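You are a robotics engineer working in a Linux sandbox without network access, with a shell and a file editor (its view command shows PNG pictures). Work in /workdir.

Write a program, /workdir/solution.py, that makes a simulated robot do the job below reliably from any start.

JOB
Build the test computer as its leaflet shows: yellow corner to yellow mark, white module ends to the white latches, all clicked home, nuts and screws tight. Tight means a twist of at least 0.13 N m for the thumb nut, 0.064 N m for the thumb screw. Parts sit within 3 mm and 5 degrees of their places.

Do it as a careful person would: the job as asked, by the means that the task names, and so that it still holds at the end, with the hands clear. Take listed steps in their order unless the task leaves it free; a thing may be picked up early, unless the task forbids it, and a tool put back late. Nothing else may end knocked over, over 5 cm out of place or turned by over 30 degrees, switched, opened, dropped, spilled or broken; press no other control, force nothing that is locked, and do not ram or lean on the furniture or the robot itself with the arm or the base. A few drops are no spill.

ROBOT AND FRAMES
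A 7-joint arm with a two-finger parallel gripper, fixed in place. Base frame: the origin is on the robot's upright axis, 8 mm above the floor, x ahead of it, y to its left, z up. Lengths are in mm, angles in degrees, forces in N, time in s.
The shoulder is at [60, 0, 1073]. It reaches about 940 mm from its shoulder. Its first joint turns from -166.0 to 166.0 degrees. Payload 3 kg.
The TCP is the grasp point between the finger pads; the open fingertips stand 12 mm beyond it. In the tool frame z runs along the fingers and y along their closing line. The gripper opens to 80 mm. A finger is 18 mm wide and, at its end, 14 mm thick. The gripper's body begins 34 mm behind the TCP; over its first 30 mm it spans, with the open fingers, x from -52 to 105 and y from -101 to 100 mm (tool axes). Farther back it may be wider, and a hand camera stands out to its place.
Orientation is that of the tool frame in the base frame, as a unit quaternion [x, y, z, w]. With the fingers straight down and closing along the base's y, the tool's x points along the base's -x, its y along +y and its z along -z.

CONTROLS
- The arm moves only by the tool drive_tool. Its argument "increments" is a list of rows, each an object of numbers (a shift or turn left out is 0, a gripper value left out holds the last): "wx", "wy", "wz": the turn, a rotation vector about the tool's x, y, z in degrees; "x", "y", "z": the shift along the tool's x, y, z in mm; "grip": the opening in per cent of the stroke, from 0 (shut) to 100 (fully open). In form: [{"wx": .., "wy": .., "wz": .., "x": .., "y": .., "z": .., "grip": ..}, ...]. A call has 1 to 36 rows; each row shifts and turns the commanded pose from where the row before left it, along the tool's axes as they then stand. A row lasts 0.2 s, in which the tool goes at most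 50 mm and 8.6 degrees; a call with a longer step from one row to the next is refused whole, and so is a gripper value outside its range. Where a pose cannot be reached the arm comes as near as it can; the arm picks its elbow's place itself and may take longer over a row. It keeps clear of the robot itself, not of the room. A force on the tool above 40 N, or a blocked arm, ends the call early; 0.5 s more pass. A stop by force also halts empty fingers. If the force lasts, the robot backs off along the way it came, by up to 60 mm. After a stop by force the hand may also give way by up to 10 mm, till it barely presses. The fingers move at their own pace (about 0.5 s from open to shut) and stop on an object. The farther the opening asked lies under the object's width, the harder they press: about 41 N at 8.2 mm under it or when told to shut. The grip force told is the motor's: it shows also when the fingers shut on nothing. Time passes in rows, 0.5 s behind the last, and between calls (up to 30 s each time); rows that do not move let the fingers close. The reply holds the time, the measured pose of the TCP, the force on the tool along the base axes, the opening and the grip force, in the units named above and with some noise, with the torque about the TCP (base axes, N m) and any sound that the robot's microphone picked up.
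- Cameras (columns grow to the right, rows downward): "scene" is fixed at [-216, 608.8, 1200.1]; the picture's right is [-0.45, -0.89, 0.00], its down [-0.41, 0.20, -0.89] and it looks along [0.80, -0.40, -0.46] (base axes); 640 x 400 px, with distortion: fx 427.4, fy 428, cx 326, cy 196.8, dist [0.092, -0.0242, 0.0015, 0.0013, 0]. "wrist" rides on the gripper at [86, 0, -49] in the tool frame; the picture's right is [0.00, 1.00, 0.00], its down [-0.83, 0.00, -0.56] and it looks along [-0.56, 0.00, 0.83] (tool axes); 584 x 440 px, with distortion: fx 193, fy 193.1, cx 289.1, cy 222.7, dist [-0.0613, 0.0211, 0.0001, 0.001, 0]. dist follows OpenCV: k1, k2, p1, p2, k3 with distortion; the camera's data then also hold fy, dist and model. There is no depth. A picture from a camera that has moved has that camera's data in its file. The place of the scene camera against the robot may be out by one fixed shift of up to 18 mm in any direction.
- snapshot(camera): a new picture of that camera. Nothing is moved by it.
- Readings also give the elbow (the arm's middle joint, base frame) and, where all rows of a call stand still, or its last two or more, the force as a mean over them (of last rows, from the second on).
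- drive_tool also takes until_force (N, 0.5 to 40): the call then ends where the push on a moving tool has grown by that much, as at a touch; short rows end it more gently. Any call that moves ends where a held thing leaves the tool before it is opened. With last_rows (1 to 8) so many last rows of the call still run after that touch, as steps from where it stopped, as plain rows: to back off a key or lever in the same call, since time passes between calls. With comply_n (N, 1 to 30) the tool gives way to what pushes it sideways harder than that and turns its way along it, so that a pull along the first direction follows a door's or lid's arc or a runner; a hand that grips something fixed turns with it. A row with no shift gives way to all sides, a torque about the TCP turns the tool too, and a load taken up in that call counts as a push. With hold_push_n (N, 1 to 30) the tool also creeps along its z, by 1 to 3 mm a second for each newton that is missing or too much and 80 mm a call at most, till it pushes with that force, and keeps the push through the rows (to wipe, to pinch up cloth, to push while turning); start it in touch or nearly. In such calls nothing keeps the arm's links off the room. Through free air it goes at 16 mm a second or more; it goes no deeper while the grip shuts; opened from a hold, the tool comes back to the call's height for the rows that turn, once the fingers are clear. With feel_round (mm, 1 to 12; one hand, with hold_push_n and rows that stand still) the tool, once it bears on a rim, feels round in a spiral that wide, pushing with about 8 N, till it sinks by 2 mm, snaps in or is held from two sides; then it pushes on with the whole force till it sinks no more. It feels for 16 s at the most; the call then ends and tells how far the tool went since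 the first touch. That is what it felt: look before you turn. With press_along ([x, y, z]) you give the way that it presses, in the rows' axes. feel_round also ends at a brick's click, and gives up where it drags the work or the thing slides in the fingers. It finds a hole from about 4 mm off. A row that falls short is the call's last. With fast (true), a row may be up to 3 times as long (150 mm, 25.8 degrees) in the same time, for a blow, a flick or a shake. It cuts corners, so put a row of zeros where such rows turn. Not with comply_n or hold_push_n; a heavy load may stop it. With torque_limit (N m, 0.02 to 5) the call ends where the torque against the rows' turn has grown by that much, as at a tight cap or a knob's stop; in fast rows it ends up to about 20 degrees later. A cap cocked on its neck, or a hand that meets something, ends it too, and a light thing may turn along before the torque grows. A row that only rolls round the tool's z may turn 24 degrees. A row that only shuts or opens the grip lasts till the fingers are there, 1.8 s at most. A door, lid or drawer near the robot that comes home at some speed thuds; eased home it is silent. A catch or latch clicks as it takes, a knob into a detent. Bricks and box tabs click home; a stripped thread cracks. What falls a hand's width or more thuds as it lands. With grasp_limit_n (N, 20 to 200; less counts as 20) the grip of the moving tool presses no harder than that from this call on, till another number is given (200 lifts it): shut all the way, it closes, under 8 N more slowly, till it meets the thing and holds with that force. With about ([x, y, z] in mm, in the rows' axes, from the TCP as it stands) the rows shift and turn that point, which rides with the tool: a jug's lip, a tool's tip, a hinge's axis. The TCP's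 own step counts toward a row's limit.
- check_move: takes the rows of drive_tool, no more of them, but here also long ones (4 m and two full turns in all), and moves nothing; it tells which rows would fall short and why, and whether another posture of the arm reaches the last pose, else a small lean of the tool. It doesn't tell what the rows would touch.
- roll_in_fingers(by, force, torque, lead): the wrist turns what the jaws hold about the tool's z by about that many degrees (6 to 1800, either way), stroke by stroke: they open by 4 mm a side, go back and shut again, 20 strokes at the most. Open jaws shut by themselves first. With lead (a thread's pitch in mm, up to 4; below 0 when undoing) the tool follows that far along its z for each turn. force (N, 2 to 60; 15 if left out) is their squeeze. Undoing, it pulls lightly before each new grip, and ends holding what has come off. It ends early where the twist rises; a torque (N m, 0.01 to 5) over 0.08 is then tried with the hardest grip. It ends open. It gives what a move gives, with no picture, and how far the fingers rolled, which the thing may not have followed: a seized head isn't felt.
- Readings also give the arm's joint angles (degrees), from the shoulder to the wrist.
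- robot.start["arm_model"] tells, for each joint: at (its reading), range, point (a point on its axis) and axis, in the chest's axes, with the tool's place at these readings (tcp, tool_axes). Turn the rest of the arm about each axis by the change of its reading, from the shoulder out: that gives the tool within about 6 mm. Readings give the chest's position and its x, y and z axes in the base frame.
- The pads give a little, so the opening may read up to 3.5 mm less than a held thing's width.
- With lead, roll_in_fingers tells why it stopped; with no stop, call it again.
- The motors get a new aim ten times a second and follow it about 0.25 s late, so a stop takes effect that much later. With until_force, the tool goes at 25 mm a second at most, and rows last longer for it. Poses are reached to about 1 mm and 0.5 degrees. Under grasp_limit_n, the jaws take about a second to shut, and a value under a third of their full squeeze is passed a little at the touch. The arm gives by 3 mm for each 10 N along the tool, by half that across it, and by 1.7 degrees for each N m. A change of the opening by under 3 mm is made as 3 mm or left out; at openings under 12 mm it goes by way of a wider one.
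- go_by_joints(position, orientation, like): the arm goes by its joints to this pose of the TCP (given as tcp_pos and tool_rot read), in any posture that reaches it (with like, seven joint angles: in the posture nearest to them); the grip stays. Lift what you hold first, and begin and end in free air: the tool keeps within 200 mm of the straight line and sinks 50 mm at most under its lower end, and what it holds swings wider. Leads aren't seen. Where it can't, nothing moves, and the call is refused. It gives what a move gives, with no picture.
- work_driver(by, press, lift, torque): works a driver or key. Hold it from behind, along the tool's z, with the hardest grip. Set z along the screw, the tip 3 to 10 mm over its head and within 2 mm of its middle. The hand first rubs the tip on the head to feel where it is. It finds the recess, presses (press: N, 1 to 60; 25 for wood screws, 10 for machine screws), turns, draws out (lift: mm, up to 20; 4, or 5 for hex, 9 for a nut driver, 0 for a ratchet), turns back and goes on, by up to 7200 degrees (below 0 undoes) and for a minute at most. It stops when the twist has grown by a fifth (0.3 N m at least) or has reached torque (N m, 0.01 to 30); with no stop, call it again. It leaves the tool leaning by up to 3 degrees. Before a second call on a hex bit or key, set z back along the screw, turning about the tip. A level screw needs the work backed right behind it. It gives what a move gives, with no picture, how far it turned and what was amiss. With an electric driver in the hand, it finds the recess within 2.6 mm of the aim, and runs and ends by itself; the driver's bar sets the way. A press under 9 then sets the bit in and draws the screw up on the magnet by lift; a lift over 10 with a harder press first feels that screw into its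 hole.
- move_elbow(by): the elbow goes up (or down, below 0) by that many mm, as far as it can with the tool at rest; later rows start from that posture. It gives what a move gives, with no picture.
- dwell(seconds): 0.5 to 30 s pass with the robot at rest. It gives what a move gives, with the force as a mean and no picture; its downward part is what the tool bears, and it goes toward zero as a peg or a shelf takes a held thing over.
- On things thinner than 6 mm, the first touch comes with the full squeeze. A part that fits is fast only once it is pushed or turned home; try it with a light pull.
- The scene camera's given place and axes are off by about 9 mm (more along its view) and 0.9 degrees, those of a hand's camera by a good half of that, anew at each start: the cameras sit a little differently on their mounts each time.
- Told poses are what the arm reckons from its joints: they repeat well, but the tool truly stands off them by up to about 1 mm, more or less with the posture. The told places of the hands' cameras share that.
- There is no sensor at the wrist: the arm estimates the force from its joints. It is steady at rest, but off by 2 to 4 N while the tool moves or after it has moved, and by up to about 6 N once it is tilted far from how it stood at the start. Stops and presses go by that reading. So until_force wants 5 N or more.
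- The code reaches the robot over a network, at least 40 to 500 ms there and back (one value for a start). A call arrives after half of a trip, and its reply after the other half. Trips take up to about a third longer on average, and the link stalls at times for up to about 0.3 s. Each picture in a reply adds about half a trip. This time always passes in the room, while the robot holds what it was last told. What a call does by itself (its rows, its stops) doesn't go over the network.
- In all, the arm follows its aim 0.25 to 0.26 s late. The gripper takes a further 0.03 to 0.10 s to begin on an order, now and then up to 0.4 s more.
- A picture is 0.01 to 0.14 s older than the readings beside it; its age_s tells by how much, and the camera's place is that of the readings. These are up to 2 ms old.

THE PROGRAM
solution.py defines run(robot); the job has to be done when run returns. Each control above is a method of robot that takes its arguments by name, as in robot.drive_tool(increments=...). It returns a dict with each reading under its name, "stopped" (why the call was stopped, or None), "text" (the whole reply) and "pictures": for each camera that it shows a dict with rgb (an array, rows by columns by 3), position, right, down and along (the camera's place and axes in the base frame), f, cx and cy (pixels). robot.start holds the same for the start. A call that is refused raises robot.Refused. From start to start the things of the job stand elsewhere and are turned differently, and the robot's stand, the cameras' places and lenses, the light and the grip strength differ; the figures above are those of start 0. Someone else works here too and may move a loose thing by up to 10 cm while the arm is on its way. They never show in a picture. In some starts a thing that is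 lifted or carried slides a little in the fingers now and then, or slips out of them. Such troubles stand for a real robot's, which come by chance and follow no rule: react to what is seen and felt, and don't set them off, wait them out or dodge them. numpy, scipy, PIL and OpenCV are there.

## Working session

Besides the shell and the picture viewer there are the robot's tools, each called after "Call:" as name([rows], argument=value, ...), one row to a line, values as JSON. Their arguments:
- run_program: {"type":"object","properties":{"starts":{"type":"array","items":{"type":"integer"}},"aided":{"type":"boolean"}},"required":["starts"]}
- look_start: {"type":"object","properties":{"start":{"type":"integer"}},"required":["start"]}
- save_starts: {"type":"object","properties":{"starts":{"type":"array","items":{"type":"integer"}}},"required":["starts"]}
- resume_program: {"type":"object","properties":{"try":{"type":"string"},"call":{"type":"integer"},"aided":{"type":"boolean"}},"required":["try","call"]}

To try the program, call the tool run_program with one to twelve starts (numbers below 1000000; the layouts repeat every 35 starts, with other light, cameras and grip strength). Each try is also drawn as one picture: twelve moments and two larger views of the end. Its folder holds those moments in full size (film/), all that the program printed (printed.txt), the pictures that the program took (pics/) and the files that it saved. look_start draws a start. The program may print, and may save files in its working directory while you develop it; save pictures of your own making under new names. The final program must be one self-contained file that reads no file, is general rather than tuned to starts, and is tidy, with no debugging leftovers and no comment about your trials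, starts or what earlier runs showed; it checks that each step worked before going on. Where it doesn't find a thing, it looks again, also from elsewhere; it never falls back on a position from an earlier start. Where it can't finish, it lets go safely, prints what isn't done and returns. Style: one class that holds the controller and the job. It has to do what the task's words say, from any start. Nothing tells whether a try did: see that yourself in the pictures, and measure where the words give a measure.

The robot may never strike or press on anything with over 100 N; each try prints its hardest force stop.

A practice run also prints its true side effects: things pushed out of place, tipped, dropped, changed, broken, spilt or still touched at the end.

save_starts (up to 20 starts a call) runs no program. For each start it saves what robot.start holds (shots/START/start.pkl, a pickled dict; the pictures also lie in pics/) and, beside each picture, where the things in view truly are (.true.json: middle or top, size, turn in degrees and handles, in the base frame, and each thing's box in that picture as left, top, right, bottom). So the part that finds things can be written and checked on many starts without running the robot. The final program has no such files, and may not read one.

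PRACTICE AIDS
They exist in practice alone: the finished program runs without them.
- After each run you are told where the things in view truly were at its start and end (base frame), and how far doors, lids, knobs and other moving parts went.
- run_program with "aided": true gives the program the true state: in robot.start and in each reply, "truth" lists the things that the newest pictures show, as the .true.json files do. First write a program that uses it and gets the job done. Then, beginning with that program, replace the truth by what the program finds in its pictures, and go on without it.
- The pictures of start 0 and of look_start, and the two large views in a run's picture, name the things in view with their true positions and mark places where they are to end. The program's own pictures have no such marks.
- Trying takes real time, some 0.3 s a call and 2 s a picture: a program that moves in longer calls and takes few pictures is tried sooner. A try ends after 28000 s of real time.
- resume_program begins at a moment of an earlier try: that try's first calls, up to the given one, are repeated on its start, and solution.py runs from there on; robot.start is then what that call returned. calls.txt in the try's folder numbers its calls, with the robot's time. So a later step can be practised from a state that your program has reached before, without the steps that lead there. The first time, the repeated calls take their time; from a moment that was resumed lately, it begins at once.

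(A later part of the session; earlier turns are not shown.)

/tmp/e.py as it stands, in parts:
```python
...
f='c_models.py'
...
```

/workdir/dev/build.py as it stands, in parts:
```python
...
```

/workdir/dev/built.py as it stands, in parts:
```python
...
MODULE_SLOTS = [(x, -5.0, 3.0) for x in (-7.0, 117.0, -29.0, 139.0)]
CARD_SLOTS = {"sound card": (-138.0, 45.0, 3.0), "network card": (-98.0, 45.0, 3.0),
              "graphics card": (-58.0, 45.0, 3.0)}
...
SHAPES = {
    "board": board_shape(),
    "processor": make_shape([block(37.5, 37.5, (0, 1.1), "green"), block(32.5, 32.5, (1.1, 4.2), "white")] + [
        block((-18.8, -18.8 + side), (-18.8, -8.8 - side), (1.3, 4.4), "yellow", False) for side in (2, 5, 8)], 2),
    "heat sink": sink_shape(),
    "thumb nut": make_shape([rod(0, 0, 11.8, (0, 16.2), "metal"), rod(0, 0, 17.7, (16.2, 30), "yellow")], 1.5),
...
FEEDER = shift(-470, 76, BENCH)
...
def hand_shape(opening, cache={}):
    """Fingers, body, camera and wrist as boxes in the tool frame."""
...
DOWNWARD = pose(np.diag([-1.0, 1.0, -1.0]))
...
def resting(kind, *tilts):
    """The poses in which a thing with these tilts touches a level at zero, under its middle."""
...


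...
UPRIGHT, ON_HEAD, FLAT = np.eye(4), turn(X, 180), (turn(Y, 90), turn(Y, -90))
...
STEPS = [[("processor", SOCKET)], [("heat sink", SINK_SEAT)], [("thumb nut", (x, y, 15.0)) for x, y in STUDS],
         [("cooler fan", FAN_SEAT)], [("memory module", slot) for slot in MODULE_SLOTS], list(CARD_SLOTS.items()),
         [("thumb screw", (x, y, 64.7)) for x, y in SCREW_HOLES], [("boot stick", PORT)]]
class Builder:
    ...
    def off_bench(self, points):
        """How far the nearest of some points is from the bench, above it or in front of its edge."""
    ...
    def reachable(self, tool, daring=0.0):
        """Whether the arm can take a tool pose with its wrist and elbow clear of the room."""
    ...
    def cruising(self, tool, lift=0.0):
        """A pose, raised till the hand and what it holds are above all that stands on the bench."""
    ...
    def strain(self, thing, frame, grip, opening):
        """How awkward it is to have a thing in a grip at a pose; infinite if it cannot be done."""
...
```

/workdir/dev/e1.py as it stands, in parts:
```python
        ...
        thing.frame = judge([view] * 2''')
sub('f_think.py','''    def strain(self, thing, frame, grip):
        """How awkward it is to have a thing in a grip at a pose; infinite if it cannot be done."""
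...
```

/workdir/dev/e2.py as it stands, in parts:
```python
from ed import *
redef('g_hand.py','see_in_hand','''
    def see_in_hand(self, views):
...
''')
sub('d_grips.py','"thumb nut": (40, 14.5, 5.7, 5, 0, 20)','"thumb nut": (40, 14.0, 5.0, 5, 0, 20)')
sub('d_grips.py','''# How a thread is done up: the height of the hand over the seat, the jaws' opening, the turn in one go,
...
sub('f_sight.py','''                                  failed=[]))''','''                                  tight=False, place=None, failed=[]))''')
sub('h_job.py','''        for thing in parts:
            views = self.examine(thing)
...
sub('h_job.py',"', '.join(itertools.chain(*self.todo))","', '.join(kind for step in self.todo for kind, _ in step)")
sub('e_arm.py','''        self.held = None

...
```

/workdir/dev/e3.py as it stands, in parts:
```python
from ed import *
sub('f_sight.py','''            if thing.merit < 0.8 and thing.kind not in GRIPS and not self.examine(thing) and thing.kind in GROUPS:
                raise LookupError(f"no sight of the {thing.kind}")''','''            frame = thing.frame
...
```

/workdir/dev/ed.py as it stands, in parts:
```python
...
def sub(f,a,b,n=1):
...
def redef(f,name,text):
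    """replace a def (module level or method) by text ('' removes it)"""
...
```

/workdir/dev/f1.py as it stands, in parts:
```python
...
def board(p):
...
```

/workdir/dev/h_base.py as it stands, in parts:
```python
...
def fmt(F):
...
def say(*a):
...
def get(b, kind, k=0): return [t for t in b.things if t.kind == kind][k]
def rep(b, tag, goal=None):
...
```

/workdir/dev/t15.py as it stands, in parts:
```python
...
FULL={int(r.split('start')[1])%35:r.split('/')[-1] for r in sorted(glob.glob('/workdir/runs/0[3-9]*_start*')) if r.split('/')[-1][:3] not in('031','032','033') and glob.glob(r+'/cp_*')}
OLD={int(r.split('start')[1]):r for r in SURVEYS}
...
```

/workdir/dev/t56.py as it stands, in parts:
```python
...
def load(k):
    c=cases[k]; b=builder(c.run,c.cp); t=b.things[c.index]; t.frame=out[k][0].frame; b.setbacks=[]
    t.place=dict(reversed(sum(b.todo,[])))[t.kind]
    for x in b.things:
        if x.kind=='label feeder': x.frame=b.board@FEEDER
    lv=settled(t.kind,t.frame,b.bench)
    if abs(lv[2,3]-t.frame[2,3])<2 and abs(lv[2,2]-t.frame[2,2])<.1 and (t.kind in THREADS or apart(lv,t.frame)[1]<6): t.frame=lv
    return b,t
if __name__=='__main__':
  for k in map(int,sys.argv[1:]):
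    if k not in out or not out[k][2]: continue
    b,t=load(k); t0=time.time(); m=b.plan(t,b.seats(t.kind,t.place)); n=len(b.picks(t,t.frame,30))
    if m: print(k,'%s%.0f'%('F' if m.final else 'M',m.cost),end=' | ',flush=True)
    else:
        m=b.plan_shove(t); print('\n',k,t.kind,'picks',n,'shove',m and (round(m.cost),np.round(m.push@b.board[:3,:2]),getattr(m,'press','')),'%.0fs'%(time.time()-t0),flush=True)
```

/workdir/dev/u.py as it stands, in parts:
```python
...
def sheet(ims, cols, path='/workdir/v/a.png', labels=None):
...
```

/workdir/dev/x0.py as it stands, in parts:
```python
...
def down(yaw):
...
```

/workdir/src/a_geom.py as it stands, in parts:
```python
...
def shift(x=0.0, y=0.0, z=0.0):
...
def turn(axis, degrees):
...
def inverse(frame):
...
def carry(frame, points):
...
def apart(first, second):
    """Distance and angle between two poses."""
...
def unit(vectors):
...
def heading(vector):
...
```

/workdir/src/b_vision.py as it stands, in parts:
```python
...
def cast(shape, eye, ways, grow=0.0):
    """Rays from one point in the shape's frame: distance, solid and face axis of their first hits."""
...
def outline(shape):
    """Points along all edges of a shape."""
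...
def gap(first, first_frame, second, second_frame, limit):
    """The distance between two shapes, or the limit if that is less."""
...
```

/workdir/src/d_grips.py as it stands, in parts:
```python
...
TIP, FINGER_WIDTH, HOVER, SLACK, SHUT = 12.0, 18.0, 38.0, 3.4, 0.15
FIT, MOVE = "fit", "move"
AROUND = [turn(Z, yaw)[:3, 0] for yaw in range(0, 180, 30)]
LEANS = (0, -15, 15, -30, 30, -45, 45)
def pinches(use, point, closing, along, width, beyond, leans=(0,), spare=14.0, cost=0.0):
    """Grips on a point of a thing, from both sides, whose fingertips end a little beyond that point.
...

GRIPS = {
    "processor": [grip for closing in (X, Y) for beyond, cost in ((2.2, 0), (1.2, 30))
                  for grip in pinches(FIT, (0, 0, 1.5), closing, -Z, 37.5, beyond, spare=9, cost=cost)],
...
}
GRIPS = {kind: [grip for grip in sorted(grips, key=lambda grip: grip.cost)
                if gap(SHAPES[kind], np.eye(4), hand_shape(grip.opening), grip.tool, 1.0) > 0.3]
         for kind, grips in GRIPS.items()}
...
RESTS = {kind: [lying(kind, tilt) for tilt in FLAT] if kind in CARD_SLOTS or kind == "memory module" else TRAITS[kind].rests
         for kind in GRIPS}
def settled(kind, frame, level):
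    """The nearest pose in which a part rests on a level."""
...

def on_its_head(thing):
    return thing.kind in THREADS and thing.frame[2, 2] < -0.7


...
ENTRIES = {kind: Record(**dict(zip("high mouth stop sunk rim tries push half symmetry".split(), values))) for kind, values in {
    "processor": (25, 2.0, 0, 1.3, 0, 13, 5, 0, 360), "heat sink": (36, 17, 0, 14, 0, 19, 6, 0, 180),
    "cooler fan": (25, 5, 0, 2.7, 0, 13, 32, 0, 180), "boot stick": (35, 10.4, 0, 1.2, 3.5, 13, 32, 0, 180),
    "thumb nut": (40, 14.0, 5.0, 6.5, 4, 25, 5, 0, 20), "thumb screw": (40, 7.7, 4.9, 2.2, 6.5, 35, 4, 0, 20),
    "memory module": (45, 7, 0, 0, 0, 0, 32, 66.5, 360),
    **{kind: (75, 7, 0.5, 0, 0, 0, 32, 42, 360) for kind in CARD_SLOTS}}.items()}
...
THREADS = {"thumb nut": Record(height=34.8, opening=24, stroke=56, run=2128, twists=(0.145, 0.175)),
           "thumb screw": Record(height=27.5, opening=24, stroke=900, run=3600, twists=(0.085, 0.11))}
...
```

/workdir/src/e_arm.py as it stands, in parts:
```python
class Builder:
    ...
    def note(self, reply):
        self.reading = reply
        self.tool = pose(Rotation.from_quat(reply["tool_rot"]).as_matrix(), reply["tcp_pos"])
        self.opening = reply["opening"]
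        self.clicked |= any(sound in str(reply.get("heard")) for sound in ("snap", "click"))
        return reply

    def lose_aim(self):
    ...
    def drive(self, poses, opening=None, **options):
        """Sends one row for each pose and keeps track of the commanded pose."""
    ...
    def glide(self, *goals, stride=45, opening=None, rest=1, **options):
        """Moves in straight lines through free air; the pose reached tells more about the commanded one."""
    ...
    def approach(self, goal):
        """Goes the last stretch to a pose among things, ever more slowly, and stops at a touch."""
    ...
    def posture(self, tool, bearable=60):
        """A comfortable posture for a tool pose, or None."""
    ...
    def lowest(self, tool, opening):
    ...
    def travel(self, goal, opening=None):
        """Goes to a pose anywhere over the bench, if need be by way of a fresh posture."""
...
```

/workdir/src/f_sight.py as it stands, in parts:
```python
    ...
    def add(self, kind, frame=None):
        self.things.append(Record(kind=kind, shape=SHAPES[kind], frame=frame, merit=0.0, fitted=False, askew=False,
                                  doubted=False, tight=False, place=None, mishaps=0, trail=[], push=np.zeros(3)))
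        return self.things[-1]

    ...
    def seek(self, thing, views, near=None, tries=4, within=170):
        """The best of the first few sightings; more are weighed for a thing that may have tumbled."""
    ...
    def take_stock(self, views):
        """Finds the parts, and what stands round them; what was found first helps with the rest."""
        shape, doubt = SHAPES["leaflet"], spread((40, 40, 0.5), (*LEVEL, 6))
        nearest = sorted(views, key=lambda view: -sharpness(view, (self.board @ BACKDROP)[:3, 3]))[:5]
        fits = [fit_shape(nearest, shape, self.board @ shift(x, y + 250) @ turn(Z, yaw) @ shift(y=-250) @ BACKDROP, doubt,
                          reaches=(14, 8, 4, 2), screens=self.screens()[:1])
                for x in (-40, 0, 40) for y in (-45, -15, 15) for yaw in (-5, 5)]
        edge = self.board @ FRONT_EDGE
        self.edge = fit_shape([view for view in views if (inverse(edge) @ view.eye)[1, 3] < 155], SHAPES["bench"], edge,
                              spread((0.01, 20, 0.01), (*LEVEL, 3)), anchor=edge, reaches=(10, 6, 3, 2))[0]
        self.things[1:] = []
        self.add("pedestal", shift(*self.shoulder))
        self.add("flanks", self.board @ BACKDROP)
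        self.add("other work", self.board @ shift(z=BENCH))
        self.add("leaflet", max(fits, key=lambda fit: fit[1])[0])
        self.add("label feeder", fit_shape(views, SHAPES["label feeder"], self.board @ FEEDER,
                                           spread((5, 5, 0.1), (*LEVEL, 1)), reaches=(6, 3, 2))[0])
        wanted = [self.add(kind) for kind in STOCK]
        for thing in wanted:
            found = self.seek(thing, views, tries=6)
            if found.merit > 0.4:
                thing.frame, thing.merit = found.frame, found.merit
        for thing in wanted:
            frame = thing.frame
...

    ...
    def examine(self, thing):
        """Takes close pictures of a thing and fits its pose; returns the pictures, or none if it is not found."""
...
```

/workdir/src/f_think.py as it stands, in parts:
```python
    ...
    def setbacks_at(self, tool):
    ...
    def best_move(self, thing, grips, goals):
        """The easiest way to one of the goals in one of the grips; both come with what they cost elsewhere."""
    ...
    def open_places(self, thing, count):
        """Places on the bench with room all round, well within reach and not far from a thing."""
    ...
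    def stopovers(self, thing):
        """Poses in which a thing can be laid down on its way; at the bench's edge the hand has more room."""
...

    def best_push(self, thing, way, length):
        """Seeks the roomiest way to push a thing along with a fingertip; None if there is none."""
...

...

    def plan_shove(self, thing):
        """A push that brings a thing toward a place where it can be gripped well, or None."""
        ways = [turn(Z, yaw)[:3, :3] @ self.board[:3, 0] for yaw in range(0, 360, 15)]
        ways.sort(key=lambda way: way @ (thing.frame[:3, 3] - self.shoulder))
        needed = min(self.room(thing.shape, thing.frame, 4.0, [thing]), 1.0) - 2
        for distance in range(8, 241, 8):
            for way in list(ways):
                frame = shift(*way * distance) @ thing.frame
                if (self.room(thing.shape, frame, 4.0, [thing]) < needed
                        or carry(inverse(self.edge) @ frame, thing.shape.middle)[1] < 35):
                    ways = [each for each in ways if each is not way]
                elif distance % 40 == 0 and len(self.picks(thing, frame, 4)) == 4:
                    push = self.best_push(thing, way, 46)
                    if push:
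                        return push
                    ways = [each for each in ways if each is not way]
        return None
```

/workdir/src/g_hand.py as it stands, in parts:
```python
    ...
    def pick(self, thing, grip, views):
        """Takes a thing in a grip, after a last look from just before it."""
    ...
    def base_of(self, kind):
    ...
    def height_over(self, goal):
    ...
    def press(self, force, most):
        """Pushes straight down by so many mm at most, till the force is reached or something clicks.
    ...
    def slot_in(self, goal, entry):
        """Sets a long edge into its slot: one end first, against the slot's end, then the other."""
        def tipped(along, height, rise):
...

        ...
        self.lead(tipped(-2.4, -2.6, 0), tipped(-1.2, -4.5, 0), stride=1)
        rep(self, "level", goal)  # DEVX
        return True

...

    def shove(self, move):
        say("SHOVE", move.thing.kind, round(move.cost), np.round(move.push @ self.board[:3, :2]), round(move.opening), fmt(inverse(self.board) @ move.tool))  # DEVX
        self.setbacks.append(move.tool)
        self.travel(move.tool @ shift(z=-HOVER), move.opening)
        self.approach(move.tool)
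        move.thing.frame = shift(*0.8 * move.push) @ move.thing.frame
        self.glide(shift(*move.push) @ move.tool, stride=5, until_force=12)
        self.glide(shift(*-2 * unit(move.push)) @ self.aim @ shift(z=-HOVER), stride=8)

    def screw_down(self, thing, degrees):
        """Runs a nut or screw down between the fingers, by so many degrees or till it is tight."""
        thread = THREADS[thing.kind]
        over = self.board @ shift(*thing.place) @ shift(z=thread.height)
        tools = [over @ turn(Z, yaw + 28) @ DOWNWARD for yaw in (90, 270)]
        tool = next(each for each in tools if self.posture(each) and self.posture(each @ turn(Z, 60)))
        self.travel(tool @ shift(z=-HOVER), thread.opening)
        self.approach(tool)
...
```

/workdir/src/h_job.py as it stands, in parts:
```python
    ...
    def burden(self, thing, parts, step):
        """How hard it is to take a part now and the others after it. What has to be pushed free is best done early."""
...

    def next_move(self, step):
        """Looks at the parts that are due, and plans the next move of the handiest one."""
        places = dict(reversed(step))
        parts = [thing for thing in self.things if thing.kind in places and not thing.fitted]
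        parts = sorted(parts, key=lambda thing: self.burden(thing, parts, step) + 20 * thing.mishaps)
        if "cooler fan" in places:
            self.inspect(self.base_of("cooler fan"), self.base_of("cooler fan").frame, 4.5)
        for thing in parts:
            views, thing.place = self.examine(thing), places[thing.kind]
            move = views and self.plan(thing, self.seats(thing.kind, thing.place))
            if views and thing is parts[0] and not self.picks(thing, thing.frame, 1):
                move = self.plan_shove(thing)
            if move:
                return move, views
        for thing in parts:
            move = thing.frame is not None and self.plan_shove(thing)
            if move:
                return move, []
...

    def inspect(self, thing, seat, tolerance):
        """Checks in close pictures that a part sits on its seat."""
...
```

```bash
cd /workdir/dev; cp -r ../src ../bak/src_039pre; cat > e4.py <<'E'
from ed import *
sub('d_grips.py','FIT, MOVE = "fit", "move"','FIT, MOVE, RESCUE = "fit", "move", "rescue"')
sub('d_grips.py','''GRIPS = {
    "processor": [''','''def rescue_grips(kind):
    """Grips from all sides, for a part that has fallen and lies anyhow."""
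    shape, grips = SHAPES[kind], []
    for (closing, axis, across), side, share in itertools.product(itertools.permutations((X, Y, Z)), (-1, 1), (0, -0.36, 0.36)):
        along, offset = side * axis, across @ (shape.middle + share * shape.size)
        points = outline(shape)[np.abs(outline(shape) @ across - offset) < FINGER_WIDTH / 2]
        front, depth = min(points @ along), min(np.ptp(points @ along) - 0.8, 10)
        span = points[points @ along < front + depth] @ closing
        if depth > 3 and np.ptp(span) < 70:
            point = across * offset + along * (front + depth / 2) + closing * (span.min() + span.max()) / 2
            grips += pinches(RESCUE, point, closing, along, np.ptp(span), depth / 2, LEANS, 10, 240 + 80 * abs(share))
    return grips


GRIPS = {
    "processor": [''')
sub('d_grips.py','''GRIPS = {kind: [grip for grip in sorted(grips, key=lambda grip: grip.cost)
''','''GRIPS = {kind: [grip for grip in sorted(grips if "thumb" in kind else grips + rescue_grips(kind), key=lambda grip: grip.cost)
''')
sub('d_grips.py','''def on_its_head(thing):''','''def tipped(kind):
    """Poses from which a part tips onto a side that it rests on, each with its cost; upside down is the last resort."""
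    options = [(400, resting(kind, ON_HEAD)[0])] * (kind in ("processor", "heat sink", "cooler fan"))
    for rest, axis, angle in itertools.product(RESTS[kind], (X, Y), range(-60, 61, 15)):
        frame, steeper = resting(kind, turn(axis, angle) @ rest, turn(axis, 1.3 * angle) @ rest)
        if carry(steeper - frame, SHAPES[kind].middle)[2] >= 0:
            options.append((3 * abs(angle) + 200 * (rest[2, 2] < -0.9), frame))
    return options


def on_its_head(thing):''')
redef('f_think.py','plan','''
    def blocked(self, thing, seat):
        """Whether another loose part lies in the way to a seat."""
        return any(gap(thing.shape, seat @ shift(z=height), other.shape, other.frame, 2.0) < 1
                   for other in self.things for height in (0, 10, 25)
                   if other.kind in GRIPS and not other.fitted and other is not thing and other.frame is not None)

    def plan(self, thing, seats):
        """The next move of a thing: to one of its seats, else to a stopover that leads there; or None."""
        if thing.kind in THREADS and (thing.askew or on_its_head(thing)):
            thing.frame = max((thing.frame @ turn(Z, yaw) for yaw in range(0, 360, 20)),
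                              key=lambda frame: sum(1 / cost for cost, _ in self.picks(thing, frame, 3)))
        picks = self.picks(thing, thing.frame, 20, [FIT]) + self.picks(thing, thing.frame, 24, [MOVE])
        if not picks:
            return None
        rise = shift(z=ENTRIES[thing.kind].stop)
        goals, grips = [(0.0, seat @ rise) for seat in seats], [grip for grip in GRIPS[thing.kind] if grip.use == FIT]
        move = self.best_move(thing, [pick for pick in picks if pick[1].use == FIT], goals)
        if move.cost < np.inf:
            move.final, move.goal = True, move.goal @ inverse(rise)
            return move
        for _ in range(2):
            onward = [(self.best_move(thing, [(0.0, grip)], goals).cost, grip) for grip in grips]
            goals = [(self.best_move(thing, onward, [(0.0, settled(thing.kind, frame, self.bench))]).cost
                      + 0.12 * (apart(thing.frame, frame)[0] + apart(frame, seats[0])[0]), frame)
                     for frame in self.stopovers(thing)]
            move = self.best_move(thing, picks, goals)
            if move.cost < np.inf:
                return move
            grips = [grip for grip in GRIPS[thing.kind][:60] if grip.use != RESCUE]
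        return None

    def plan_rescue(self, thing):
        """A move that gets a fallen thing onto the open bench, set down aslant if need be; or None."""
        places = [shift(*place) @ turn(Z, yaw) for place in self.open_places(thing, 4) for yaw in range(0, 360, 20)]
        ledge = [self.edge @ shift(x, 22 + thing.shape.size.max() / 2) @ turn(Z, yaw)
                 for x in range(-480, 481, 40) for yaw in (70, 90, 110)]
        pairs = itertools.product(self.picks(thing, thing.frame, 100, (FIT, MOVE, RESCUE)), tipped(thing.kind))
        for (first, grip), (last, rest) in sorted(pairs, key=lambda pair: pair[0][0] + pair[1][0]):
            rest = turn(Z, -heading((rest @ grip.tool)[:, 2])) @ rest
            hand = carry(rest @ grip.tool, outline(hand_shape(grip.width + SLACK)))
            sunk = hand[hand[:, 2] < -1]
            if np.all(sunk[:, 0] < -40):
                frames = [each @ rest for each in (ledge if len(sunk) else places)]
                move = self.best_move(thing, [(first, grip)],
                                      [(last, each) for each in frames if self.room(thing.shape, each, 25.0, [thing]) > 20])
                if move.cost < np.inf:
                    return move
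        return None
''')
redef('f_think.py','best_push','''
    def stroke(self, thing, tool, opening, push, cost, pressing):
        """A stroke of the fingertips that moves a thing; a cost of 1000 or more tells how far it is from possible."""
        hand, room = hand_shape(opening), 10.0
        tools = [shift(*push * share) @ tool @ shift(z=-rise)
                 for share, rise in ((0, 0), (1, 0), (0.5, 0), (0, 18), (1, 18), (0, HOVER), (1, HOVER))]
        for count, each in enumerate(tools + [shift(z=rise) @ each for each in tools[-2:] for rise in (20, 50)]):
            if not self.posture(each) or self.lowest(each, opening) < self.bench + 1.5:
                return Record(cost=2300 - 20 * count)
            room = self.room(hand, each, room, [thing])
            if room < 1.5 or (count in (0, 3) and gap(hand, each, thing.shape, thing.frame, 2.0) < 1):
                return Record(cost=1300 - 20 * count - 8 * min(room, 1.5))
        cost += self.posture(tool).strain + 300 / room + 200 * self.setbacks_at(tool)
        return Record(cost=cost if all(map(self.reachable, tools[:2])) else 1050, thing=thing, tool=tool,
                      opening=opening, push=push, pressing=pressing, grip=None)

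    def best_push(self, thing, way, length):
        """Seeks the roomiest way to push a thing with a fingertip, else to draw it along under both; or None."""
        side, points = np.cross(Z, way), carry(thing.frame, outline(thing.shape))
        middle = np.r_[points.mean(0)[:2], max(points[:, 2].min(), self.bench)]
        ahead, beside = (points - middle) @ way, (points - middle) @ side

        def placed(yaw, lean, tilt, spans, place):
            tool = turn(Z, heading(way) + yaw) @ DOWNWARD @ turn(Y, lean) @ turn(X, tilt)
            tip = carry(tool, list(itertools.product((-9, 9), spans, (6, TIP))))
            tool[:3, 3] = place - np.r_[tip.mean(0)[:2], tip[:, 2].min()]
            return tool, max((tip - tip.mean(0)) @ way)

        def push(yaw, lean, tilt, aside, opening, height):
            spans = np.copysign(opening / 2 + np.array([0, 14.5]), tilt)
            tool, front = placed(yaw, lean, tilt, spans, middle + side * aside + Z * height)
            met = ahead[(np.abs(beside - aside) < 14) & (points[:, 2] > middle[2] + height - 2)]
            cost = abs(lean) + abs(abs(tilt) - 8) + 30 * abs(np.sin(np.radians(2 * yaw))) + 8 * abs(aside) + 4 * height
            return (self.stroke(thing, shift(*way * (met.min() - front - 5)) @ tool, opening, way * length, cost, False)
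                    if len(met) else Record(cost=3000))

        def draw(yaw, lean, tilt, aside, forward, height):
            above = middle + side * aside + way * forward + 200 * Z
            depth = cast(thing.shape, carry(inverse(thing.frame), above), -thing.frame[2:3, :3])[0][0]
            cost = 2 * (abs(lean) + abs(tilt) + abs(forward - ahead.max() / 3)) + 8 * abs(aside) + 15 * height
            return (self.stroke(thing, placed(yaw, lean, tilt, (-14.5, 14.5), above + Z * (height - depth))[0],
                                0.0, way * length, cost, True) if depth < 200 else Record(cost=3000))

        aside = 3 + 0.25 * np.ptp(beside)
        bounds = (-45, 315), (-50, 50), (-45, 45), (-aside, aside)
        manners = (push, (3, 80), (2, 2 + 0.55 * np.ptp(points[:, 2]))), (draw, (ahead.min() / 2, ahead.max()), (1, 9))
        for seed, (manner, *more) in itertools.product(range(2), manners):
            best = manner(*optimize.differential_evolution(lambda values: manner(*values).cost, (*bounds, *more),
                                                           maxiter=40, popsize=12, polish=False, seed=seed).x)
            if best.cost < 700:
                return best
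        return None
''')
redef('f_think.py','plan_shove','''
    def plan_shove(self, thing):
        """A push that brings a thing toward a place where it can be gripped well, or None."""
        needed = min(self.room(thing.shape, thing.frame, 4.0, [thing]), 1.0) - 2
        inland = min(35, carry(inverse(self.edge) @ thing.frame, thing.shape.middle)[1])

        @functools.cache
        def passable(x, y):
            frame = shift(x, y) @ thing.frame
            return (carry(inverse(self.edge) @ frame, thing.shape.middle)[1] > inland
                    and self.room(thing.shape, frame, 4.0, [thing]) > needed)

        @functools.cache
        def handy(x, y):
            frame = shift(x, y) @ thing.frame
            level = settled(thing.kind, frame, self.bench)
            if apart(frame, level)[1] < 50 and self.room(thing.shape, level, 4.0, [thing]) > 0:
                frame = level
            return len(self.picks(thing, frame, 4)) == 4 or len(self.picks(thing, frame, 30, [RESCUE])) == 30

        ways = {yaw: turn(Z, yaw)[:3, :3] @ self.board[:3, 0] for yaw in range(0, 360, 15)}
        yaws = sorted(ways, key=lambda yaw: ways[yaw] @ (thing.frame[:3, 3] - self.shoulder))
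        legs = itertools.product(range(40, 241, 40), [(0, 0), *itertools.product((40, 80), (-45, 45, -90, 90))])
        for (first, (second, bend)), yaw in itertools.product(sorted(legs, key=lambda leg: leg[0] + 3 * leg[1][0]), yaws[:]):
            track = [(ways[yaw] * min(gone, first) + ways[(yaw + bend) % 360] * max(gone - first, 0))[:2]
                     for gone in range(8, first + second + 1, 8)]
            grain = 20 if second else 1
            if yaw in yaws and all(passable(*each.round()) for each in track) and handy(*(track[-1] / grain).round() * grain):
                push = self.best_push(thing, ways[yaw], 46)
                if push:
                    return push
                yaws.remove(yaw)
        return None
''')
redef('g_hand.py','shove','''
    def shove(self, move):
        """Pushes a thing along with a fingertip, or draws it along under a light press."""
        say("SHOVE", move.thing.kind, move.pressing, round(move.cost), np.round(move.push @ self.board[:3, :2]), round(move.opening), fmt(inverse(self.board) @ move.tool))  # DEVX
        self.setbacks.append(move.tool)
        self.travel(move.tool @ shift(z=-HOVER), move.opening)
        self.approach(move.tool @ shift(z=-4 * move.pressing))
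        move.thing.frame, move.thing.trail = shift(*0.8 * move.push) @ move.thing.frame, [move.thing.frame]
        if move.pressing:
            for push in ([np.zeros(3)] * 9, np.linspace(0, move.push, 16)):
                self.drive([shift(*each) @ self.aim for each in push], hold_push_n=6, press_along=(-self.aim[2, :3]).tolist())
                self.lose_aim()
        else:
            self.glide(shift(*move.push) @ move.tool, stride=5, until_force=12)
        self.glide(shift(*-2 * unit(move.push)) @ self.aim @ shift(z=-HOVER), stride=8)
''')
sub('g_hand.py','''        rep(self, "level", goal)  # DEVX
        return True''','''        rep(self, "level", goal)  # DEVX
        return self.height_over(goal) < entry.mouth + 3''')
sub('g_hand.py','''"""Sets a long edge into its slot: one end first, against the slot's end, then the other."""''','''"""Sets a long edge into its slot, one end first against the slot's end; tells whether it got down."""''')
sub('g_hand.py','tipped(','slanted(',0)
sub('e_arm.py','''        self.clicked |= any(sound in str(reply.get("heard")) for sound in ("snap", "click"))
''','''        for sound in re.findall("snap|click|pop", str(reply.get("heard"))):
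            self.clicked = sound != "pop"
''')
redef('h_job.py','next_move','''
    def next_move(self, step):
        """Looks at the parts that are due, and plans the next move of one that has strayed, else of the handiest."""
        places = dict(reversed(step))
        parts = [thing for thing in self.things if thing.kind in places and not thing.fitted]
        parts = sorted(parts, key=lambda thing: (not thing.trail, self.burden(thing, parts, step) + 20 * thing.mishaps))
        if "cooler fan" in places:
            self.inspect(self.base_of("cooler fan"), self.base_of("cooler fan").frame, 4.5)
        for thing in parts:
            views, thing.place = self.examine(thing), places[thing.kind]
            seats = self.seats(thing.kind, thing.place)
            if views and not self.blocked(thing, seats[0]):
                move = self.plan(thing, seats) or self.plan_rescue(thing) or self.plan_shove(thing)
                if move:
                    return move, views
        raise LookupError(f"the {parts[0].kind} " + ("was not found" if parts[0].frame is None else "cannot be reached"))
''')
sub('f_sight.py',', trail=[], push=np.zeros(3)))',', trail=[]))')
sub('f_sight.py','''        for thing in wanted:
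            found = self.seek(thing, views, tries=6)
            if found.merit > 0.4:
                thing.frame, thing.merit = found.frame, found.merit
''','''        for tries, thing in itertools.product((6, 12), wanted):
            if thing.merit < 0.8:
                found = self.seek(thing, views, tries=tries)
                if found.merit > 0.4:
                    thing.frame, thing.merit = found.frame, found.merit
''')
E
python3 e4.py; head -20 ../src/a_geom.py; python3 --version; sed -n '/^def cast/,/^$/p' ../src/b_vision.py
```

```text
"""Builds the test computer: processor, heat sink, nuts, fan, modules, cards, screws, boot stick.

Lengths are in mm, angles in degrees unless a name says otherwise. A pose is a 4 x 4 matrix.
"""
import contextlib
import itertools
import re
from types import SimpleNamespace as Record

import cv2
import numpy as np
from scipy import ndimage, optimize
from scipy.spatial.transform import Rotation

cv2.setNumThreads(1)


# ---------------------------------------------------------------- poses

X, Y, Z = np.eye(3)
Python 3.13.15
def cast(shape, eye, ways, grow=0.0):
    """Rays from one point in the shape's frame: distance, solid and face axis of their first hits."""
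    middle, half = (shape.low + shape.high) / 2 - eye, (shape.high - shape.low) / 2 + grow
    solid, ray = np.nonzero((middle @ ways.T) ** 2 > (norm(middle) ** 2 - norm(half) ** 2)[:, None])
    way, middle, half = ways.T[:, ray] + 1e-9, middle.T[:, solid], half.T[:, solid]
    centre, span = middle / way, half / np.abs(way)
    curved = np.flatnonzero(shape.round[solid])
    if len(curved):
        (dx, dy), (x, y) = way[:2, curved], middle[:2, curved]
        flat = dx * dx + dy * dy
        inside = half[0, curved] ** 2 * flat - (x * dy - y * dx) ** 2
        centre[:2, curved] = (x * dx + y * dy) / flat
        span[:2, curved] = np.copysign(np.sqrt(np.abs(inside)), inside) / flat
    enter, leave = centre - span, centre + span
    distance = np.maximum(np.maximum(enter[0], enter[1]), enter[2])
    hits = np.flatnonzero((distance < np.minimum(np.minimum(leave[0], leave[1]), leave[2])) & (distance > 0))
    hits = hits[np.argsort(-distance[hits], kind="stable")]
    first, which, face = np.full(len(ways), 1e6), np.full(len(ways), -1), np.full(len(ways), -1)
    first[ray[hits]], which[ray[hits]], face[ray[hits]] = distance[hits], solid[hits], enter[:, hits].argmax(0)
    return first, which, face
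```

```bash
cd /workdir/dev; sed -i 's/^import itertools$/import functools\nimport itertools/' ../src/a_geom.py; python3 build.py; python3 - <<'E'
s=open('t56.py').read()
i=s.index("if __name__")
s=s[:i].replace("t.frame=lv\n","t.frame=lv; t.askew=False\n").replace("b.setbacks=[]","b.setbacks=[]; t.askew=True")+'''if __name__=='__main__':
  for k in map(int,sys.argv[1:]):
    if k not in out or not out[k][2]: continue
    b,t=load(k); t0=time.time(); S=b.seats(t.kind,t.place); m=b.plan(t,S)
    if m: print(k,'%s%.0f'%('F' if m.final else 'M',m.cost),'blocked'*b.blocked(t,S[0]),end=' | ',flush=True); continue
    n=len(b.picks(t,t.frame,30)),len(b.picks(t,t.frame,99,[RESCUE])); t1=time.time(); m=b.plan_rescue(t); t2=time.time()
    if m: print('\\n',k,t.kind,n,'RESCUE',round(m.cost),m.grip.use,'w',round(m.grip.width),fmt(m.grip.tool),'->',fmt(inverse(b.board)@m.goal),'%.0f %.0fs'%(t1-t0,t2-t1),flush=True); continue
    m=b.plan_shove(t); print('\\n',k,t.kind,n,'shove',m and (round(m.cost),np.round(m.push@b.board[:3,:2]),m.pressing),'%.0f %.0f %.0fs'%(t1-t0,t2-t1,time.time()-t2),flush=True)
'''
open('t56.py','w').write(s)
E
export OMP_NUM_THREADS=1 OPENBLAS_NUM_THREADS=1
(timeout 560 python3 t56.py 13 50 18 41 1 21 31 > o1.txt 2>&1 & timeout 560 python3 t56.py 51 58 14 15 16 44 > o2.txt 2>&1; wait); cat o1.txt o2.txt | grep -v '^$'
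```

```text
2339 lines
 13 processor (0, 7) RESCUE 999 rescue w 38 [  0.   -2.1 -11.4] ypr [90. 45. -0.] -> [ 200.7 -155.6   -5.3] ypr [ 20.   0. -60.] 0 0s
 50 cooler fan (0, 13) RESCUE 837 rescue w 50 [34.8  0.   0.1] ypr [  0. -45.   0.] -> [ 480.  -146.8   -6.8] ypr [-90. -30.   0.] 0 1s
 18 memory module (0, 0) shove (85, array([  0., -46.]), False) 0 0 76s
 41 memory module (0, 0) shove None 0 0 1s
 1 boot stick (0, 0) shove (127, array([-12., -44.]), False) 1 1 45s
 21 memory module (0, 0) shove (89, array([ 40., -23.]), False) 0 0 38s
 31 processor (0, 3) RESCUE 609 rescue w 38 [15.6  0.  15.6] ypr [180. -45. 180.] -> [ 329.9 -134.8  -21.6] ypr [119.4   0.    0. ] 0 1s
 51 memory module (0, 0) shove None 0 0 0s
 58 memory module (0, 0) shove (72, array([  0., -46.]), True) 0 0 65s
 14 graphics card (28, 3) RESCUE 280 move w 56 [ 5. 54. 35.] ypr [-90.   0.  90.] -> [-433.4 -133.9    6.7] ypr [-143.  -75.   90.] 4 2s
 15 network card (30, 11) RESCUE 60 move w 53 [ 8.8 20.  26.4] ypr [-90.   0.  90.] -> [-448.5 -175.3  -17.6] ypr [-143.1  -86.4   90.2] 6 2s
 16 network card (30, 12) RESCUE 107 move w 46 [ 6.9 55.9 30. ] ypr [-75.   0.  90.] -> [-519.3 -151.7  -17.6] ypr [117.7 -86.4  89.4] 6 2s
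<sys>:0: UserWarning: Gimbal lock detected. Setting third angle to zero since it is not possible to uniquely determine all angles.
 44 boot stick (18, 11) RESCUE 145 move w 17 [ 0.   8.6 16. ] ypr [-90.  90.   0.] -> [ 326.  -103.5  -17.5] ypr [-166.1   -0.    90. ] 4 2s
```

```bash
cd /workdir/dev; cat > t60.py <<'E'
from t56 import *
for k in (14,15,44):
    b,t=load(k); S=b.seats(t.kind,t.place); g=[g for g in GRIPS[t.kind] if g.use==FIT]
    print(k,t.place,[round(b.strain(t,s,x,x.width+SLACK)) if b.strain(t,s,x,x.width+SLACK)<1e9 else '-' for s in S for x in g])
    tool=S[0]@g[0].tool; print([(o.kind,o.fitted,round(float(gap(hand_shape(g[0].width+SLACK),tool,o.shape,o.frame,5)),1)) for o in b.things if o.frame is not None and o is not t and gap(hand_shape(g[0].width+SLACK),tool,o.shape,o.frame,5)<3], b.posture(tool))
for k in (41,51):
    b,t=load(k); print(k,fmt(inverse(b.board)@t.frame),b.room(t.shape,t.frame,4.0,[t]), 'long axis',heading((inverse(b.board)@t.frame)[:,1]))
    for yaw in range(0,360,15):
        w=turn(Z,yaw)[:3,:3]@b.board[:3,0]; r=[b.room(t.shape,shift(*w*d)@t.frame,4.0,[t]) for d in range(8,81,8)]
        if r[0]>-2.5: print(yaw,np.round(r,1))
E
python3 t60.py 2>&1 | cut -c1-300
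```

```text
14 (-58.0, 45.0, 3.0) [16, 40, 56, 55, 69, 69, 80, 94, 93, 95, 109, 109, 108, 133, 148]
[] namespace(joints=array([ 59.46,  33.3 ,  -0.28, 111.96,   0.34,  34.75,   6.  ]), wrist=array([ 330.8,  454.5, 1023.4]), strain=np.float64(0.15608447339750195), elbow=array([ 184.09,  208.27, 1291.93]))
15 (-98.0, 45.0, 3.0) [15, 40, 55, 55, 68, 68, 80, 93, 93, 95, 108, 108, 108, 133, 148]
[] namespace(joints=array([ 62.76,  34.36,  -0.46, 110.77,   0.52,  34.88,   9.  ]), wrist=array([ 307.63,  472.75, 1019.52]), strain=np.float64(0.2636941042661085), elbow=array([ 174.35,  218.31, 1287.4 ]))
44 (55.0, -100.0, 3.0) [19, 19, 39, 35, '-', '-', '-', '-', 62, 76, '-', '-', '-', '-', '-', '-', '-', '-', '-', 102, 19, 19, 35, 39, '-', '-', '-', '-', 102, '-', '-', '-', '-', '-', '-', '-', '-', '-', 76, 62]
[] namespace(joints=array([-41.23,  12.11,   0.18, 152.7 ,  -0.14,  15.15,  63.  ]), wrist=array([ 306.46, -214.85, 1015.59]), strain=np.float64(0.039103382119606477), elbow=array([ 170.54,  -96.51, 1364.56]))
41 [195.1  95.5 -21.7] ypr [ -0.5 -62.9  -0.1] 0.34284774578273414 long axis 89.41318813477731
30 [-2.3 -6.4 -6.4 -6.4 -6.4 -6.4 -6.4 -6.4 -6.4 -6.4]
45 [-2.2 -5.7 -6.4 -6.4 -6.4 -6.4 -6.4 -6.4 -6.4 -6.4]
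60 [-1.5 -3.3 -6.3 -6.4 -6.4 -6.4 -6.4 -6.4 -6.4 -6.4]
75 [-1.2 -1.5 -2.3 -3.3 -4.4 -6.4 -6.4 -6.4 -6.4 -6.4]
90 [0.4 0.5 0.5 0.5 0.5 0.5 0.5 0.5 0.5 0.5]
105 [-0.4 -1.4 -2.3 -3.1 -2.9 -3.9 -4.  -5.1 -5.1 -5.1]
120 [-1.3 -3.1 -3.4 -4.9 -5.  -5.  -5.  -5.1 -5.1 -5.1]
135 [-2.  -2.9 -5.  -5.  -5.  -5.1 -5.1 -5.1 -5.1 -5.1]
225 [-2.  -2.8 -5.  -5.1 -5.1 -5.1 -5.1 -5.1 -5.1 -5.1]
240 [-1.3 -3.1 -3.4 -4.9 -5.1 -5.  -5.  -5.1 -5.1 -5.1]
255 [-0.4 -1.3 -2.3 -3.1 -2.8 -3.8 -3.9 -5.  -5.  -5. ]
270 [ 0.3  0.2  0.1  0.  -0.1 -0.1 -0.2 -0.3 -0.8 -0.8]
285 [-1.2 -1.9 -2.3 -3.3 -5.2 -6.4 -6.4 -6.4 -6.4 -7. ]
300 [-1.6 -3.3 -6.4 -6.4 -6.4 -6.4 -6.4 -6.4 -6.4 -6.3]
315 [-2.2 -5.9 -6.4 -6.4 -6.4 -6.4 -6.4 -6.4 -6.4 -6.4]
330 [-2.4 -6.4 -6.4 -6.4 -6.4 -6.4 -6.4 -6.4 -6.4 -6.4]
51 [157.6   5.5  -2.8] ypr [-180.    64.3  179.8] 0.9445328254128427 long axis 90.15426428751546
0 [-2.3 -6.  -6.  -6.2 -6.2 -6.2 -6.2 -6.2 -6.2 -6.2]
15 [-2.4 -5.8 -6.  -6.2 -6.2 -6.2 -6.2 -6.2 -6.2 -6.2]
30 [-2.4 -5.8 -6.  -6.  -6.2 -6.2 -6.2 -6.2 -6.2 -6.4]
45 [-1.4 -4.  -6.  -6.  -6.  -6.2 -6.4 -6.4 -6.4 -6.4]
60 [ 0.1 -1.2 -4.9 -6.  -6.  -6.1 -6.1 -6.4 -6.4 -6.4]
75 [ 1.8  2.2  0.8 -1.5 -3.7 -5.8 -5.8 -5.9 -6.2 -6.2]
90 [0.9 0.9 0.9 0.9 0.9 0.9 0.9 0.9 0.9 0.9]
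105 [ 0.  -0.9 -1.8 -2.7 -2.6 -3.3 -4.  -4.6 -5.3 -5.3]
120 [-0.8 -2.5 -3.1 -4.6 -5.3 -5.3 -5.3 -5.3 -5.3 -5.3]
135 [-1.5 -2.9 -4.6 -5.3 -5.3 -5.3 -5.3 -5.3 -5.3 -5.3]
150 [-2.1 -3.6 -5.3 -5.3 -5.3 -5.3 -5.3 -5.3 -5.3 -5.3]
165 [-2.4 -4.2 -5.3 -5.3 -5.3 -5.3 -5.3 -5.3 -5.3 -5.3]
195 [-2.4 -4.2 -5.3 -5.3 -5.3 -5.3 -5.3 -5.3 -5.3 -5.3]
210 [-2.1 -3.6 -5.3 -5.3 -5.3 -5.3 -5.3 -5.3 -5.3 -5.3]
225 [-1.5 -2.9 -4.6 -5.3 -5.3 -5.3 -5.3 -5.3 -5.3 -5.3]
240 [-0.8 -2.5 -3.1 -4.6 -5.3 -5.3 -5.3 -5.3 -5.3 -5.3]
255 [ 0.  -0.9 -1.8 -2.7 -2.6 -3.3 -4.  -4.6 -5.3 -5.3]
270 [-0.1 -2.1 -2.3 -2.  -2.2 -2.2 -2.2 -2.2 -2.2 -2.2]
285 [-1.4 -2.1 -2.3 -2.3 -2.3 -3.7 -5.5 -5.8 -6.  -6. ]
300 [-2.5 -2.2 -3.9 -5.8 -6.  -6.  -6.  -6.2 -6.2 -6.2]
315 [-2.3 -3.4 -6.  -6.  -6.  -6.2 -6.2 -6.2 -6.2 -6.2]
330 [-2.4 -5.8 -6.  -6.  -6.2 -6.2 -6.2 -6.2 -6.2 -6.2]
345 [-2.2 -5.8 -6.  -6.2 -6.2 -6.2 -6.2 -6.2 -6.2 -6.2]
```

```bash
cd /workdir/dev; cat > t60.py <<'E'
from t56 import *
from collections import Counter
def why(b,thing,frame,grip,opening):
    tool, hand = frame @ grip.tool, hand_shape(opening)
    if 0.3 - b.off_bench(carry(tool, outline(hand)))>2: return 'scrape %.0f'%b.off_bench(carry(tool, outline(hand)))
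    for back in (0,15,HOVER):
        for o in b.things:
            if o is not thing and o.frame is not None and gap(hand,tool@shift(z=-back),o.shape,o.frame,1)<.4: return o.kind
    before = tool @ shift(z=-HOVER)
    for n,x in enumerate((tool, before, b.cruising(before), b.cruising(shift(z=60) @ tool))):
        if not b.posture(x): return 'posture%d'%n
        if not b.reachable(x): return 'joint%d'%n
    return 'ok'
if __name__=='__main__':
  for k in (15,44):
    b,t=load(k); S=b.seats(t.kind,t.place); g=[x for x in GRIPS[t.kind] if x.use==FIT and any(b.strain(t,s,x,x.width+SLACK)<1e9 for s in S)]
    st=b.stopovers(t); print(k,len(st),len(g),fmt(inverse(b.board)@b.edge),carry(inverse(b.board),b.shoulder),b.held and b.held.kind,b.opening)
    print(Counter(why(b,t,settled(t.kind,f,b.bench),x,x.width+SLACK) for f in st for x in g).most_common(14))
E
python3 t60.py 2>&1 | cut -c1-600
```

```text
15 117 15 [  -0.  -194.7  -21.6] ypr [0. 0. 0.] [   2.93 -568.43  312.4 ] None 0.0
[('pedestal', 512), ('scrape -2', 287), ('joint0', 184), ('scrape -102', 152), ('scrape -104', 132), ('scrape -100', 98), ('posture0', 84), ('posture2', 36), ('scrape -98', 32), ('joint1', 20), ('scrape -103', 12), ('scrape -62', 12), ('scrape -91', 10), ('scrape -57', 10)]
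44 144 8 [  -0.  -194.7  -21.6] ypr [-0.1 -0.   0. ] [-134.12 -469.57  307.53] None 0.0
[('scrape -100', 264), ('scrape -95', 90), ('scrape -97', 68), ('scrape -33', 62), ('scrape -81', 56), ('scrape -28', 56), ('scrape -76', 48), ('ok', 46), ('scrape -207', 44), ('scrape -101', 40), ('scrape -85', 16), ('scrape -126', 16), ('posture0', 14), ('scrape -49', 12)]
```

```bash
cd /workdir/dev; sed -n 1,30p t15.py | cut -c1-220; grep -n '"pedestal"\|"joint"' -A2 ../src/c_models.py | cut -c1-200
```

```text
from d import *
from multiprocessing import Pool
import collections
FULL={int(r.split('start')[1])%35:r.split('/')[-1] for r in sorted(glob.glob('/workdir/runs/0[3-9]*_start*')) if r.split('/')[-1][:3] not in('031','032','033') and glob.glob(r+'/cp_*')}
OLD={int(r.split('start')[1]):r for r in SURVEYS}
def load(k):
    if k in FULL:
        b=builder(FULL[k],0); b.held=None; b.setbacks=[]
        for t in b.things:
            t.mishaps=0
            if t.kind=='processor': t.fitted=True; t.frame=b.board@shift(*SOCKET)
        if not any(t.kind=='pedestal' for t in b.things): b.add('pedestal',shift(*b.shoulder))
        return b
    r=OLD[k]; b=builder(r,0); b.things=[]; b.held=None
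    for k,f in pickle.load(open('stock/%s.pkl'%r,'rb')): b.add(k,f)
    b.things[0].fitted=True; b.add('pedestal',shift(*b.shoulder)); b.unpack(); return b
def why(b,t):
    c=collections.Counter()
    for g in GRIPS[t.kind]:
        tool=t.frame@g.tool; h=hand_shape(g.opening)
        if b.off_bench(carry(tool,outline(h)))<-1.7: continue
        o=[x.kind[:9] for x in b.things if x is not t and x.frame is not None and min(gap(h,tool@shift(z=-k),x.shape,x.frame,5) for k in (0,15,38))<0.4]
        c[o[0] if o else 'posture' if not all(b.posture(e) for e in (tool,tool@shift(z=-38),shift(z=60)@tool)) else 'joint' if b.strain(t,t.frame,g,g.opening)==np.inf else 'ok']+=1
    p=carry(t.frame,t.shape.middle)
    return '%s%s r%d %s'%(t.kind,np.round(carry(inverse(b.board),p)).astype(int),norm((p-b.shoulder)[:2]),dict(c))
def job(k):
    b=load(k); out=str(k); t00=time.time(); b.opening=80
    for step in [list(s) for s in STEPS]:
        for n in range(12):
            places=dict(reversed(step)); T=[t for t in b.things if t.kind in places and not t.fitted and t.frame is not None]
99:    "pedestal": make_shape([block((-330, 110), 510, (-600, -320), "any", False),
100-                            rod(0, 0, 250, (-330, 80), "any", False), rod(-260, 190, 110, (-330, 600), "any", False)], 25),
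101:    "joint": make_shape([rod(0, 0, 150, 130, "any", False)], 60),
102-}
103-BACKDROP = shift(0, 250, BENCH) @ turn(X, -26.8)
```

```bash
cd /workdir/dev; sed -n '/^def upto/,/^def\|^if/p' t15.py | cut -c1-200; cat > t61.py <<'E'
import t15
from t15 import *
from t60 import why
from collections import Counter
def fit(b,steps):
    for step in steps:
        for kind,place in step:
            t=next((t for t in b.things if t.kind==kind and not t.fitted),None)
            if t: t.fitted=True; t.frame=b.board@shift(*place)
def ledge(b,kind,place):
    t=next(t for t in b.things if t.kind==kind and not t.fitted); S=b.seats(kind,place); out=[]
    if t.frame is None: return '?'
    g=[x for x in GRIPS[kind] if x.use==FIT and any(b.strain(t,s,x,x.width+SLACK)<1e9 for s in S)]
    F=[f for f in b.stopovers(t) if (inverse(b.edge)@f)[1,3]<75]
    for side in (1,-1): out.append(sum(any(b.strain(t,f,x,x.opening)<1e9 for x in g) for f in F if f[2,0]*side>0))
    return '%d/%d'%tuple(out)
if __name__=='__main__':
  for k in map(int,sys.argv[1:]):
    if k not in FULL and k not in OLD: continue
    b=t15.load(k); b.opening=80
    for x in b.things:
        if x.kind=='label feeder': x.frame=b.board@FEEDER
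    fit(b,STEPS[:4]); o=[ledge(b,'memory module',MODULE_SLOTS[0])]; fit(b,STEPS[4:5])
    o+=[ledge(b,c,p) for c,p in CARD_SLOTS.items()]
    print(k,np.round(carry(inverse(b.edge),b.shoulder)).astype(int),round(heading(b.edge[:,1])),*o,flush=True)
E
export OMP_NUM_THREADS=1 OPENBLAS_NUM_THREADS=1
(timeout 560 python3 t61.py $(seq 0 16) > o1.txt 2>&1 & timeout 560 python3 t61.py $(seq 17 34) > o2.txt 2>&1; wait); cat o1.txt o2.txt | grep -v '^$'
```

```text
def upto(k,kind):
    b=load(k); b.opening=80
    for step in STEPS:
        if kind in dict(step): return b
        for kk,pl in step:
            t=next((t for t in b.things if t.kind==kk and not t.fitted),None)
            if t: t.frame=b.board@shift(*pl); t.fitted=True
0 [  41 -362  329] 43 20/24 8/15 34/26 7/15
1 [ -32 -349  330] 41 44/43 21/19 30/29 22/23
2 [ -60 -284  339] 42 18/29 4/5 11/14 4/5
3 [ -72 -342  335] 47 17/25 9/11 11/15 7/12
4 [ -93 -295  335] 77 6/18 2/2 2/5 1/3
5 [-130 -258  340] 34 27/33 13/10 13/14 12/11
6 [-108 -275  341] 49 21/27 13/14 13/14 12/14
7 [ -14 -343  330] 48 12/16 3/8 4/9 3/9
8 [ -63 -328  337] 56 13/23 5/6 9/12 6/9
9 [ -67 -284  344] 42 11/22 10/11 11/15 8/13
10 [-106 -260  325] 34 19/21 9/6 10/9 8/6
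11 [-139 -312  334] 53 19/24 14/14 14/15 12/14
12 [   3 -374  334] 53 17/22 4/9 6/11 3/9
13 [-105 -346  332] 35 43/46 26/19 29/25 24/22
14 [ -66 -299  340] 33 35/36 22/17 22/23 20/19
15 [  -6 -310  342] 45 6/14 5/5 5/8 3/6
16 [ -82 -314  342] 51 28/37 23/27 23/29 21/27
17 [ -12 -402  333] 43 50/51 26/19 32/27 31/24
18 [-134 -275  329] -14 43/40 25/27 31/29 26/27
19 [-101 -284  341] 45 19/25 8/7 9/12 7/8
20 [   0 -367  325] 34 34/36 14/14 16/21 12/15
21 [ -21 -333  326] 47 13/16 9/9 9/10 7/8
22 [ -61 -368  335] 55 28/35 13/18 18/27 16/24
23 [-159 -299  331] 54 13/25 5/10 6/13 3/11
24 [-115 -272  335] 40 29/37 23/25 26/28 23/27
25 [  20 -343  327] 54 17/25 11/23 11/24 9/24
26 [-121 -326  326] 34 43/46 28/22 35/30 29/25
27 [  18 -380  334] 33 47/51 38/28 37/31 35/29
28 [ -23 -327  326] 33 44/43 25/23 31/30 28/24
30 [  -3 -287  325] 57 6/11 4/4 4/5 2/3
32 [ -44 -386  331] 60 20/31 5/13 6/15 3/13
```

```bash
cd /workdir/dev; cat > t62.py <<'E'
from t56 import *
b,t=load(44); S=b.seats(t.kind,t.place)
goals, grips = [(0.0, s) for s in S], [g for g in GRIPS[t.kind] if g.use == FIT]
picks = b.picks(t, t.frame, 20, [FIT]) + b.picks(t, t.frame, 24, [MOVE])
for _ in range(2):
    onward = [(b.best_move(t, [(0.0, grip)], goals).cost, grip) for grip in grips]
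    goals = [(b.best_move(t, onward, [(0.0, settled(t.kind, frame, b.bench))]).cost, frame) for frame in b.stopovers(t)]
    print(sum(c<1e9 for c,_ in onward),len(onward),sum(c<1e9 for c,_ in goals),len(goals), {tuple(np.round(f[2,:3])) for c,f in goals if c<1e9})
    grips = GRIPS[t.kind][:60]
for g in GRIPS[t.kind]:
    if g.use==FIT and any(b.strain(t,s,g,g.width+SLACK)<1e9 for s in S): print(g.width,fmt(g.tool))
E
python3 t62.py 2>&1 | cut -c1-200
```

```text
8 20 40 144 {(np.float64(-1.0), np.float64(0.0), np.float64(0.0))}
14 60 72 144 {(np.float64(-1.0), np.float64(0.0), np.float64(0.0))}
8.4 [ 0.  0. 40.] ypr [180.   0. 180.]
8.4 [ 0.  0. 40.] ypr [  0.   0. 180.]
17.3 [ 0.  0. 40.] ypr [ 90.   0. 180.]
17.3 [ 0.  0. 40.] ypr [-90.   0. 180.]
8.4 [ 7.4  0.  35.1] ypr [180. -41. 180.]
8.4 [ 7.4  0.  35.1] ypr [  0.  41. 180.]
8.4 [-7.4  0.  35.1] ypr [180.  41. 180.]
8.4 [-7.4  0.  35.1] ypr [  0. -41. 180.]
```

```bash
cd /workdir/dev; cat > t63.py <<'E'
from t56 import *
def plan_view(b,t,xr=(60,400),yr=(-210,280),s=1.1):
    im=np.full((int((yr[1]-yr[0])*s),int((xr[1]-xr[0])*s),3),255,np.uint8)
    for o in b.things:
        if o.frame is None: continue
        P=carry(inverse(b.board)@o.frame,outline(o.shape)); P=P[(P[:,2]<40)&(P[:,2]>-30)]
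        for p in P: cv2.circle(im,(int((p[0]-xr[0])*s),int((yr[1]-p[1])*s)),1,(255,0,0) if o is t else (0,0,0),-1)
    cv2.line(im,(0,int((yr[1]+195)*s)),(2000,int((yr[1]+195)*s)),(0,0,255))
    return im
if __name__=='__main__':
    K=list(map(int,sys.argv[1:])); sheet([plan_view(*load(k)) for k in K],len(K),labels=list(map(str,K)))
E
python3 t63.py 18 41 51
```

```text
(no output)
```

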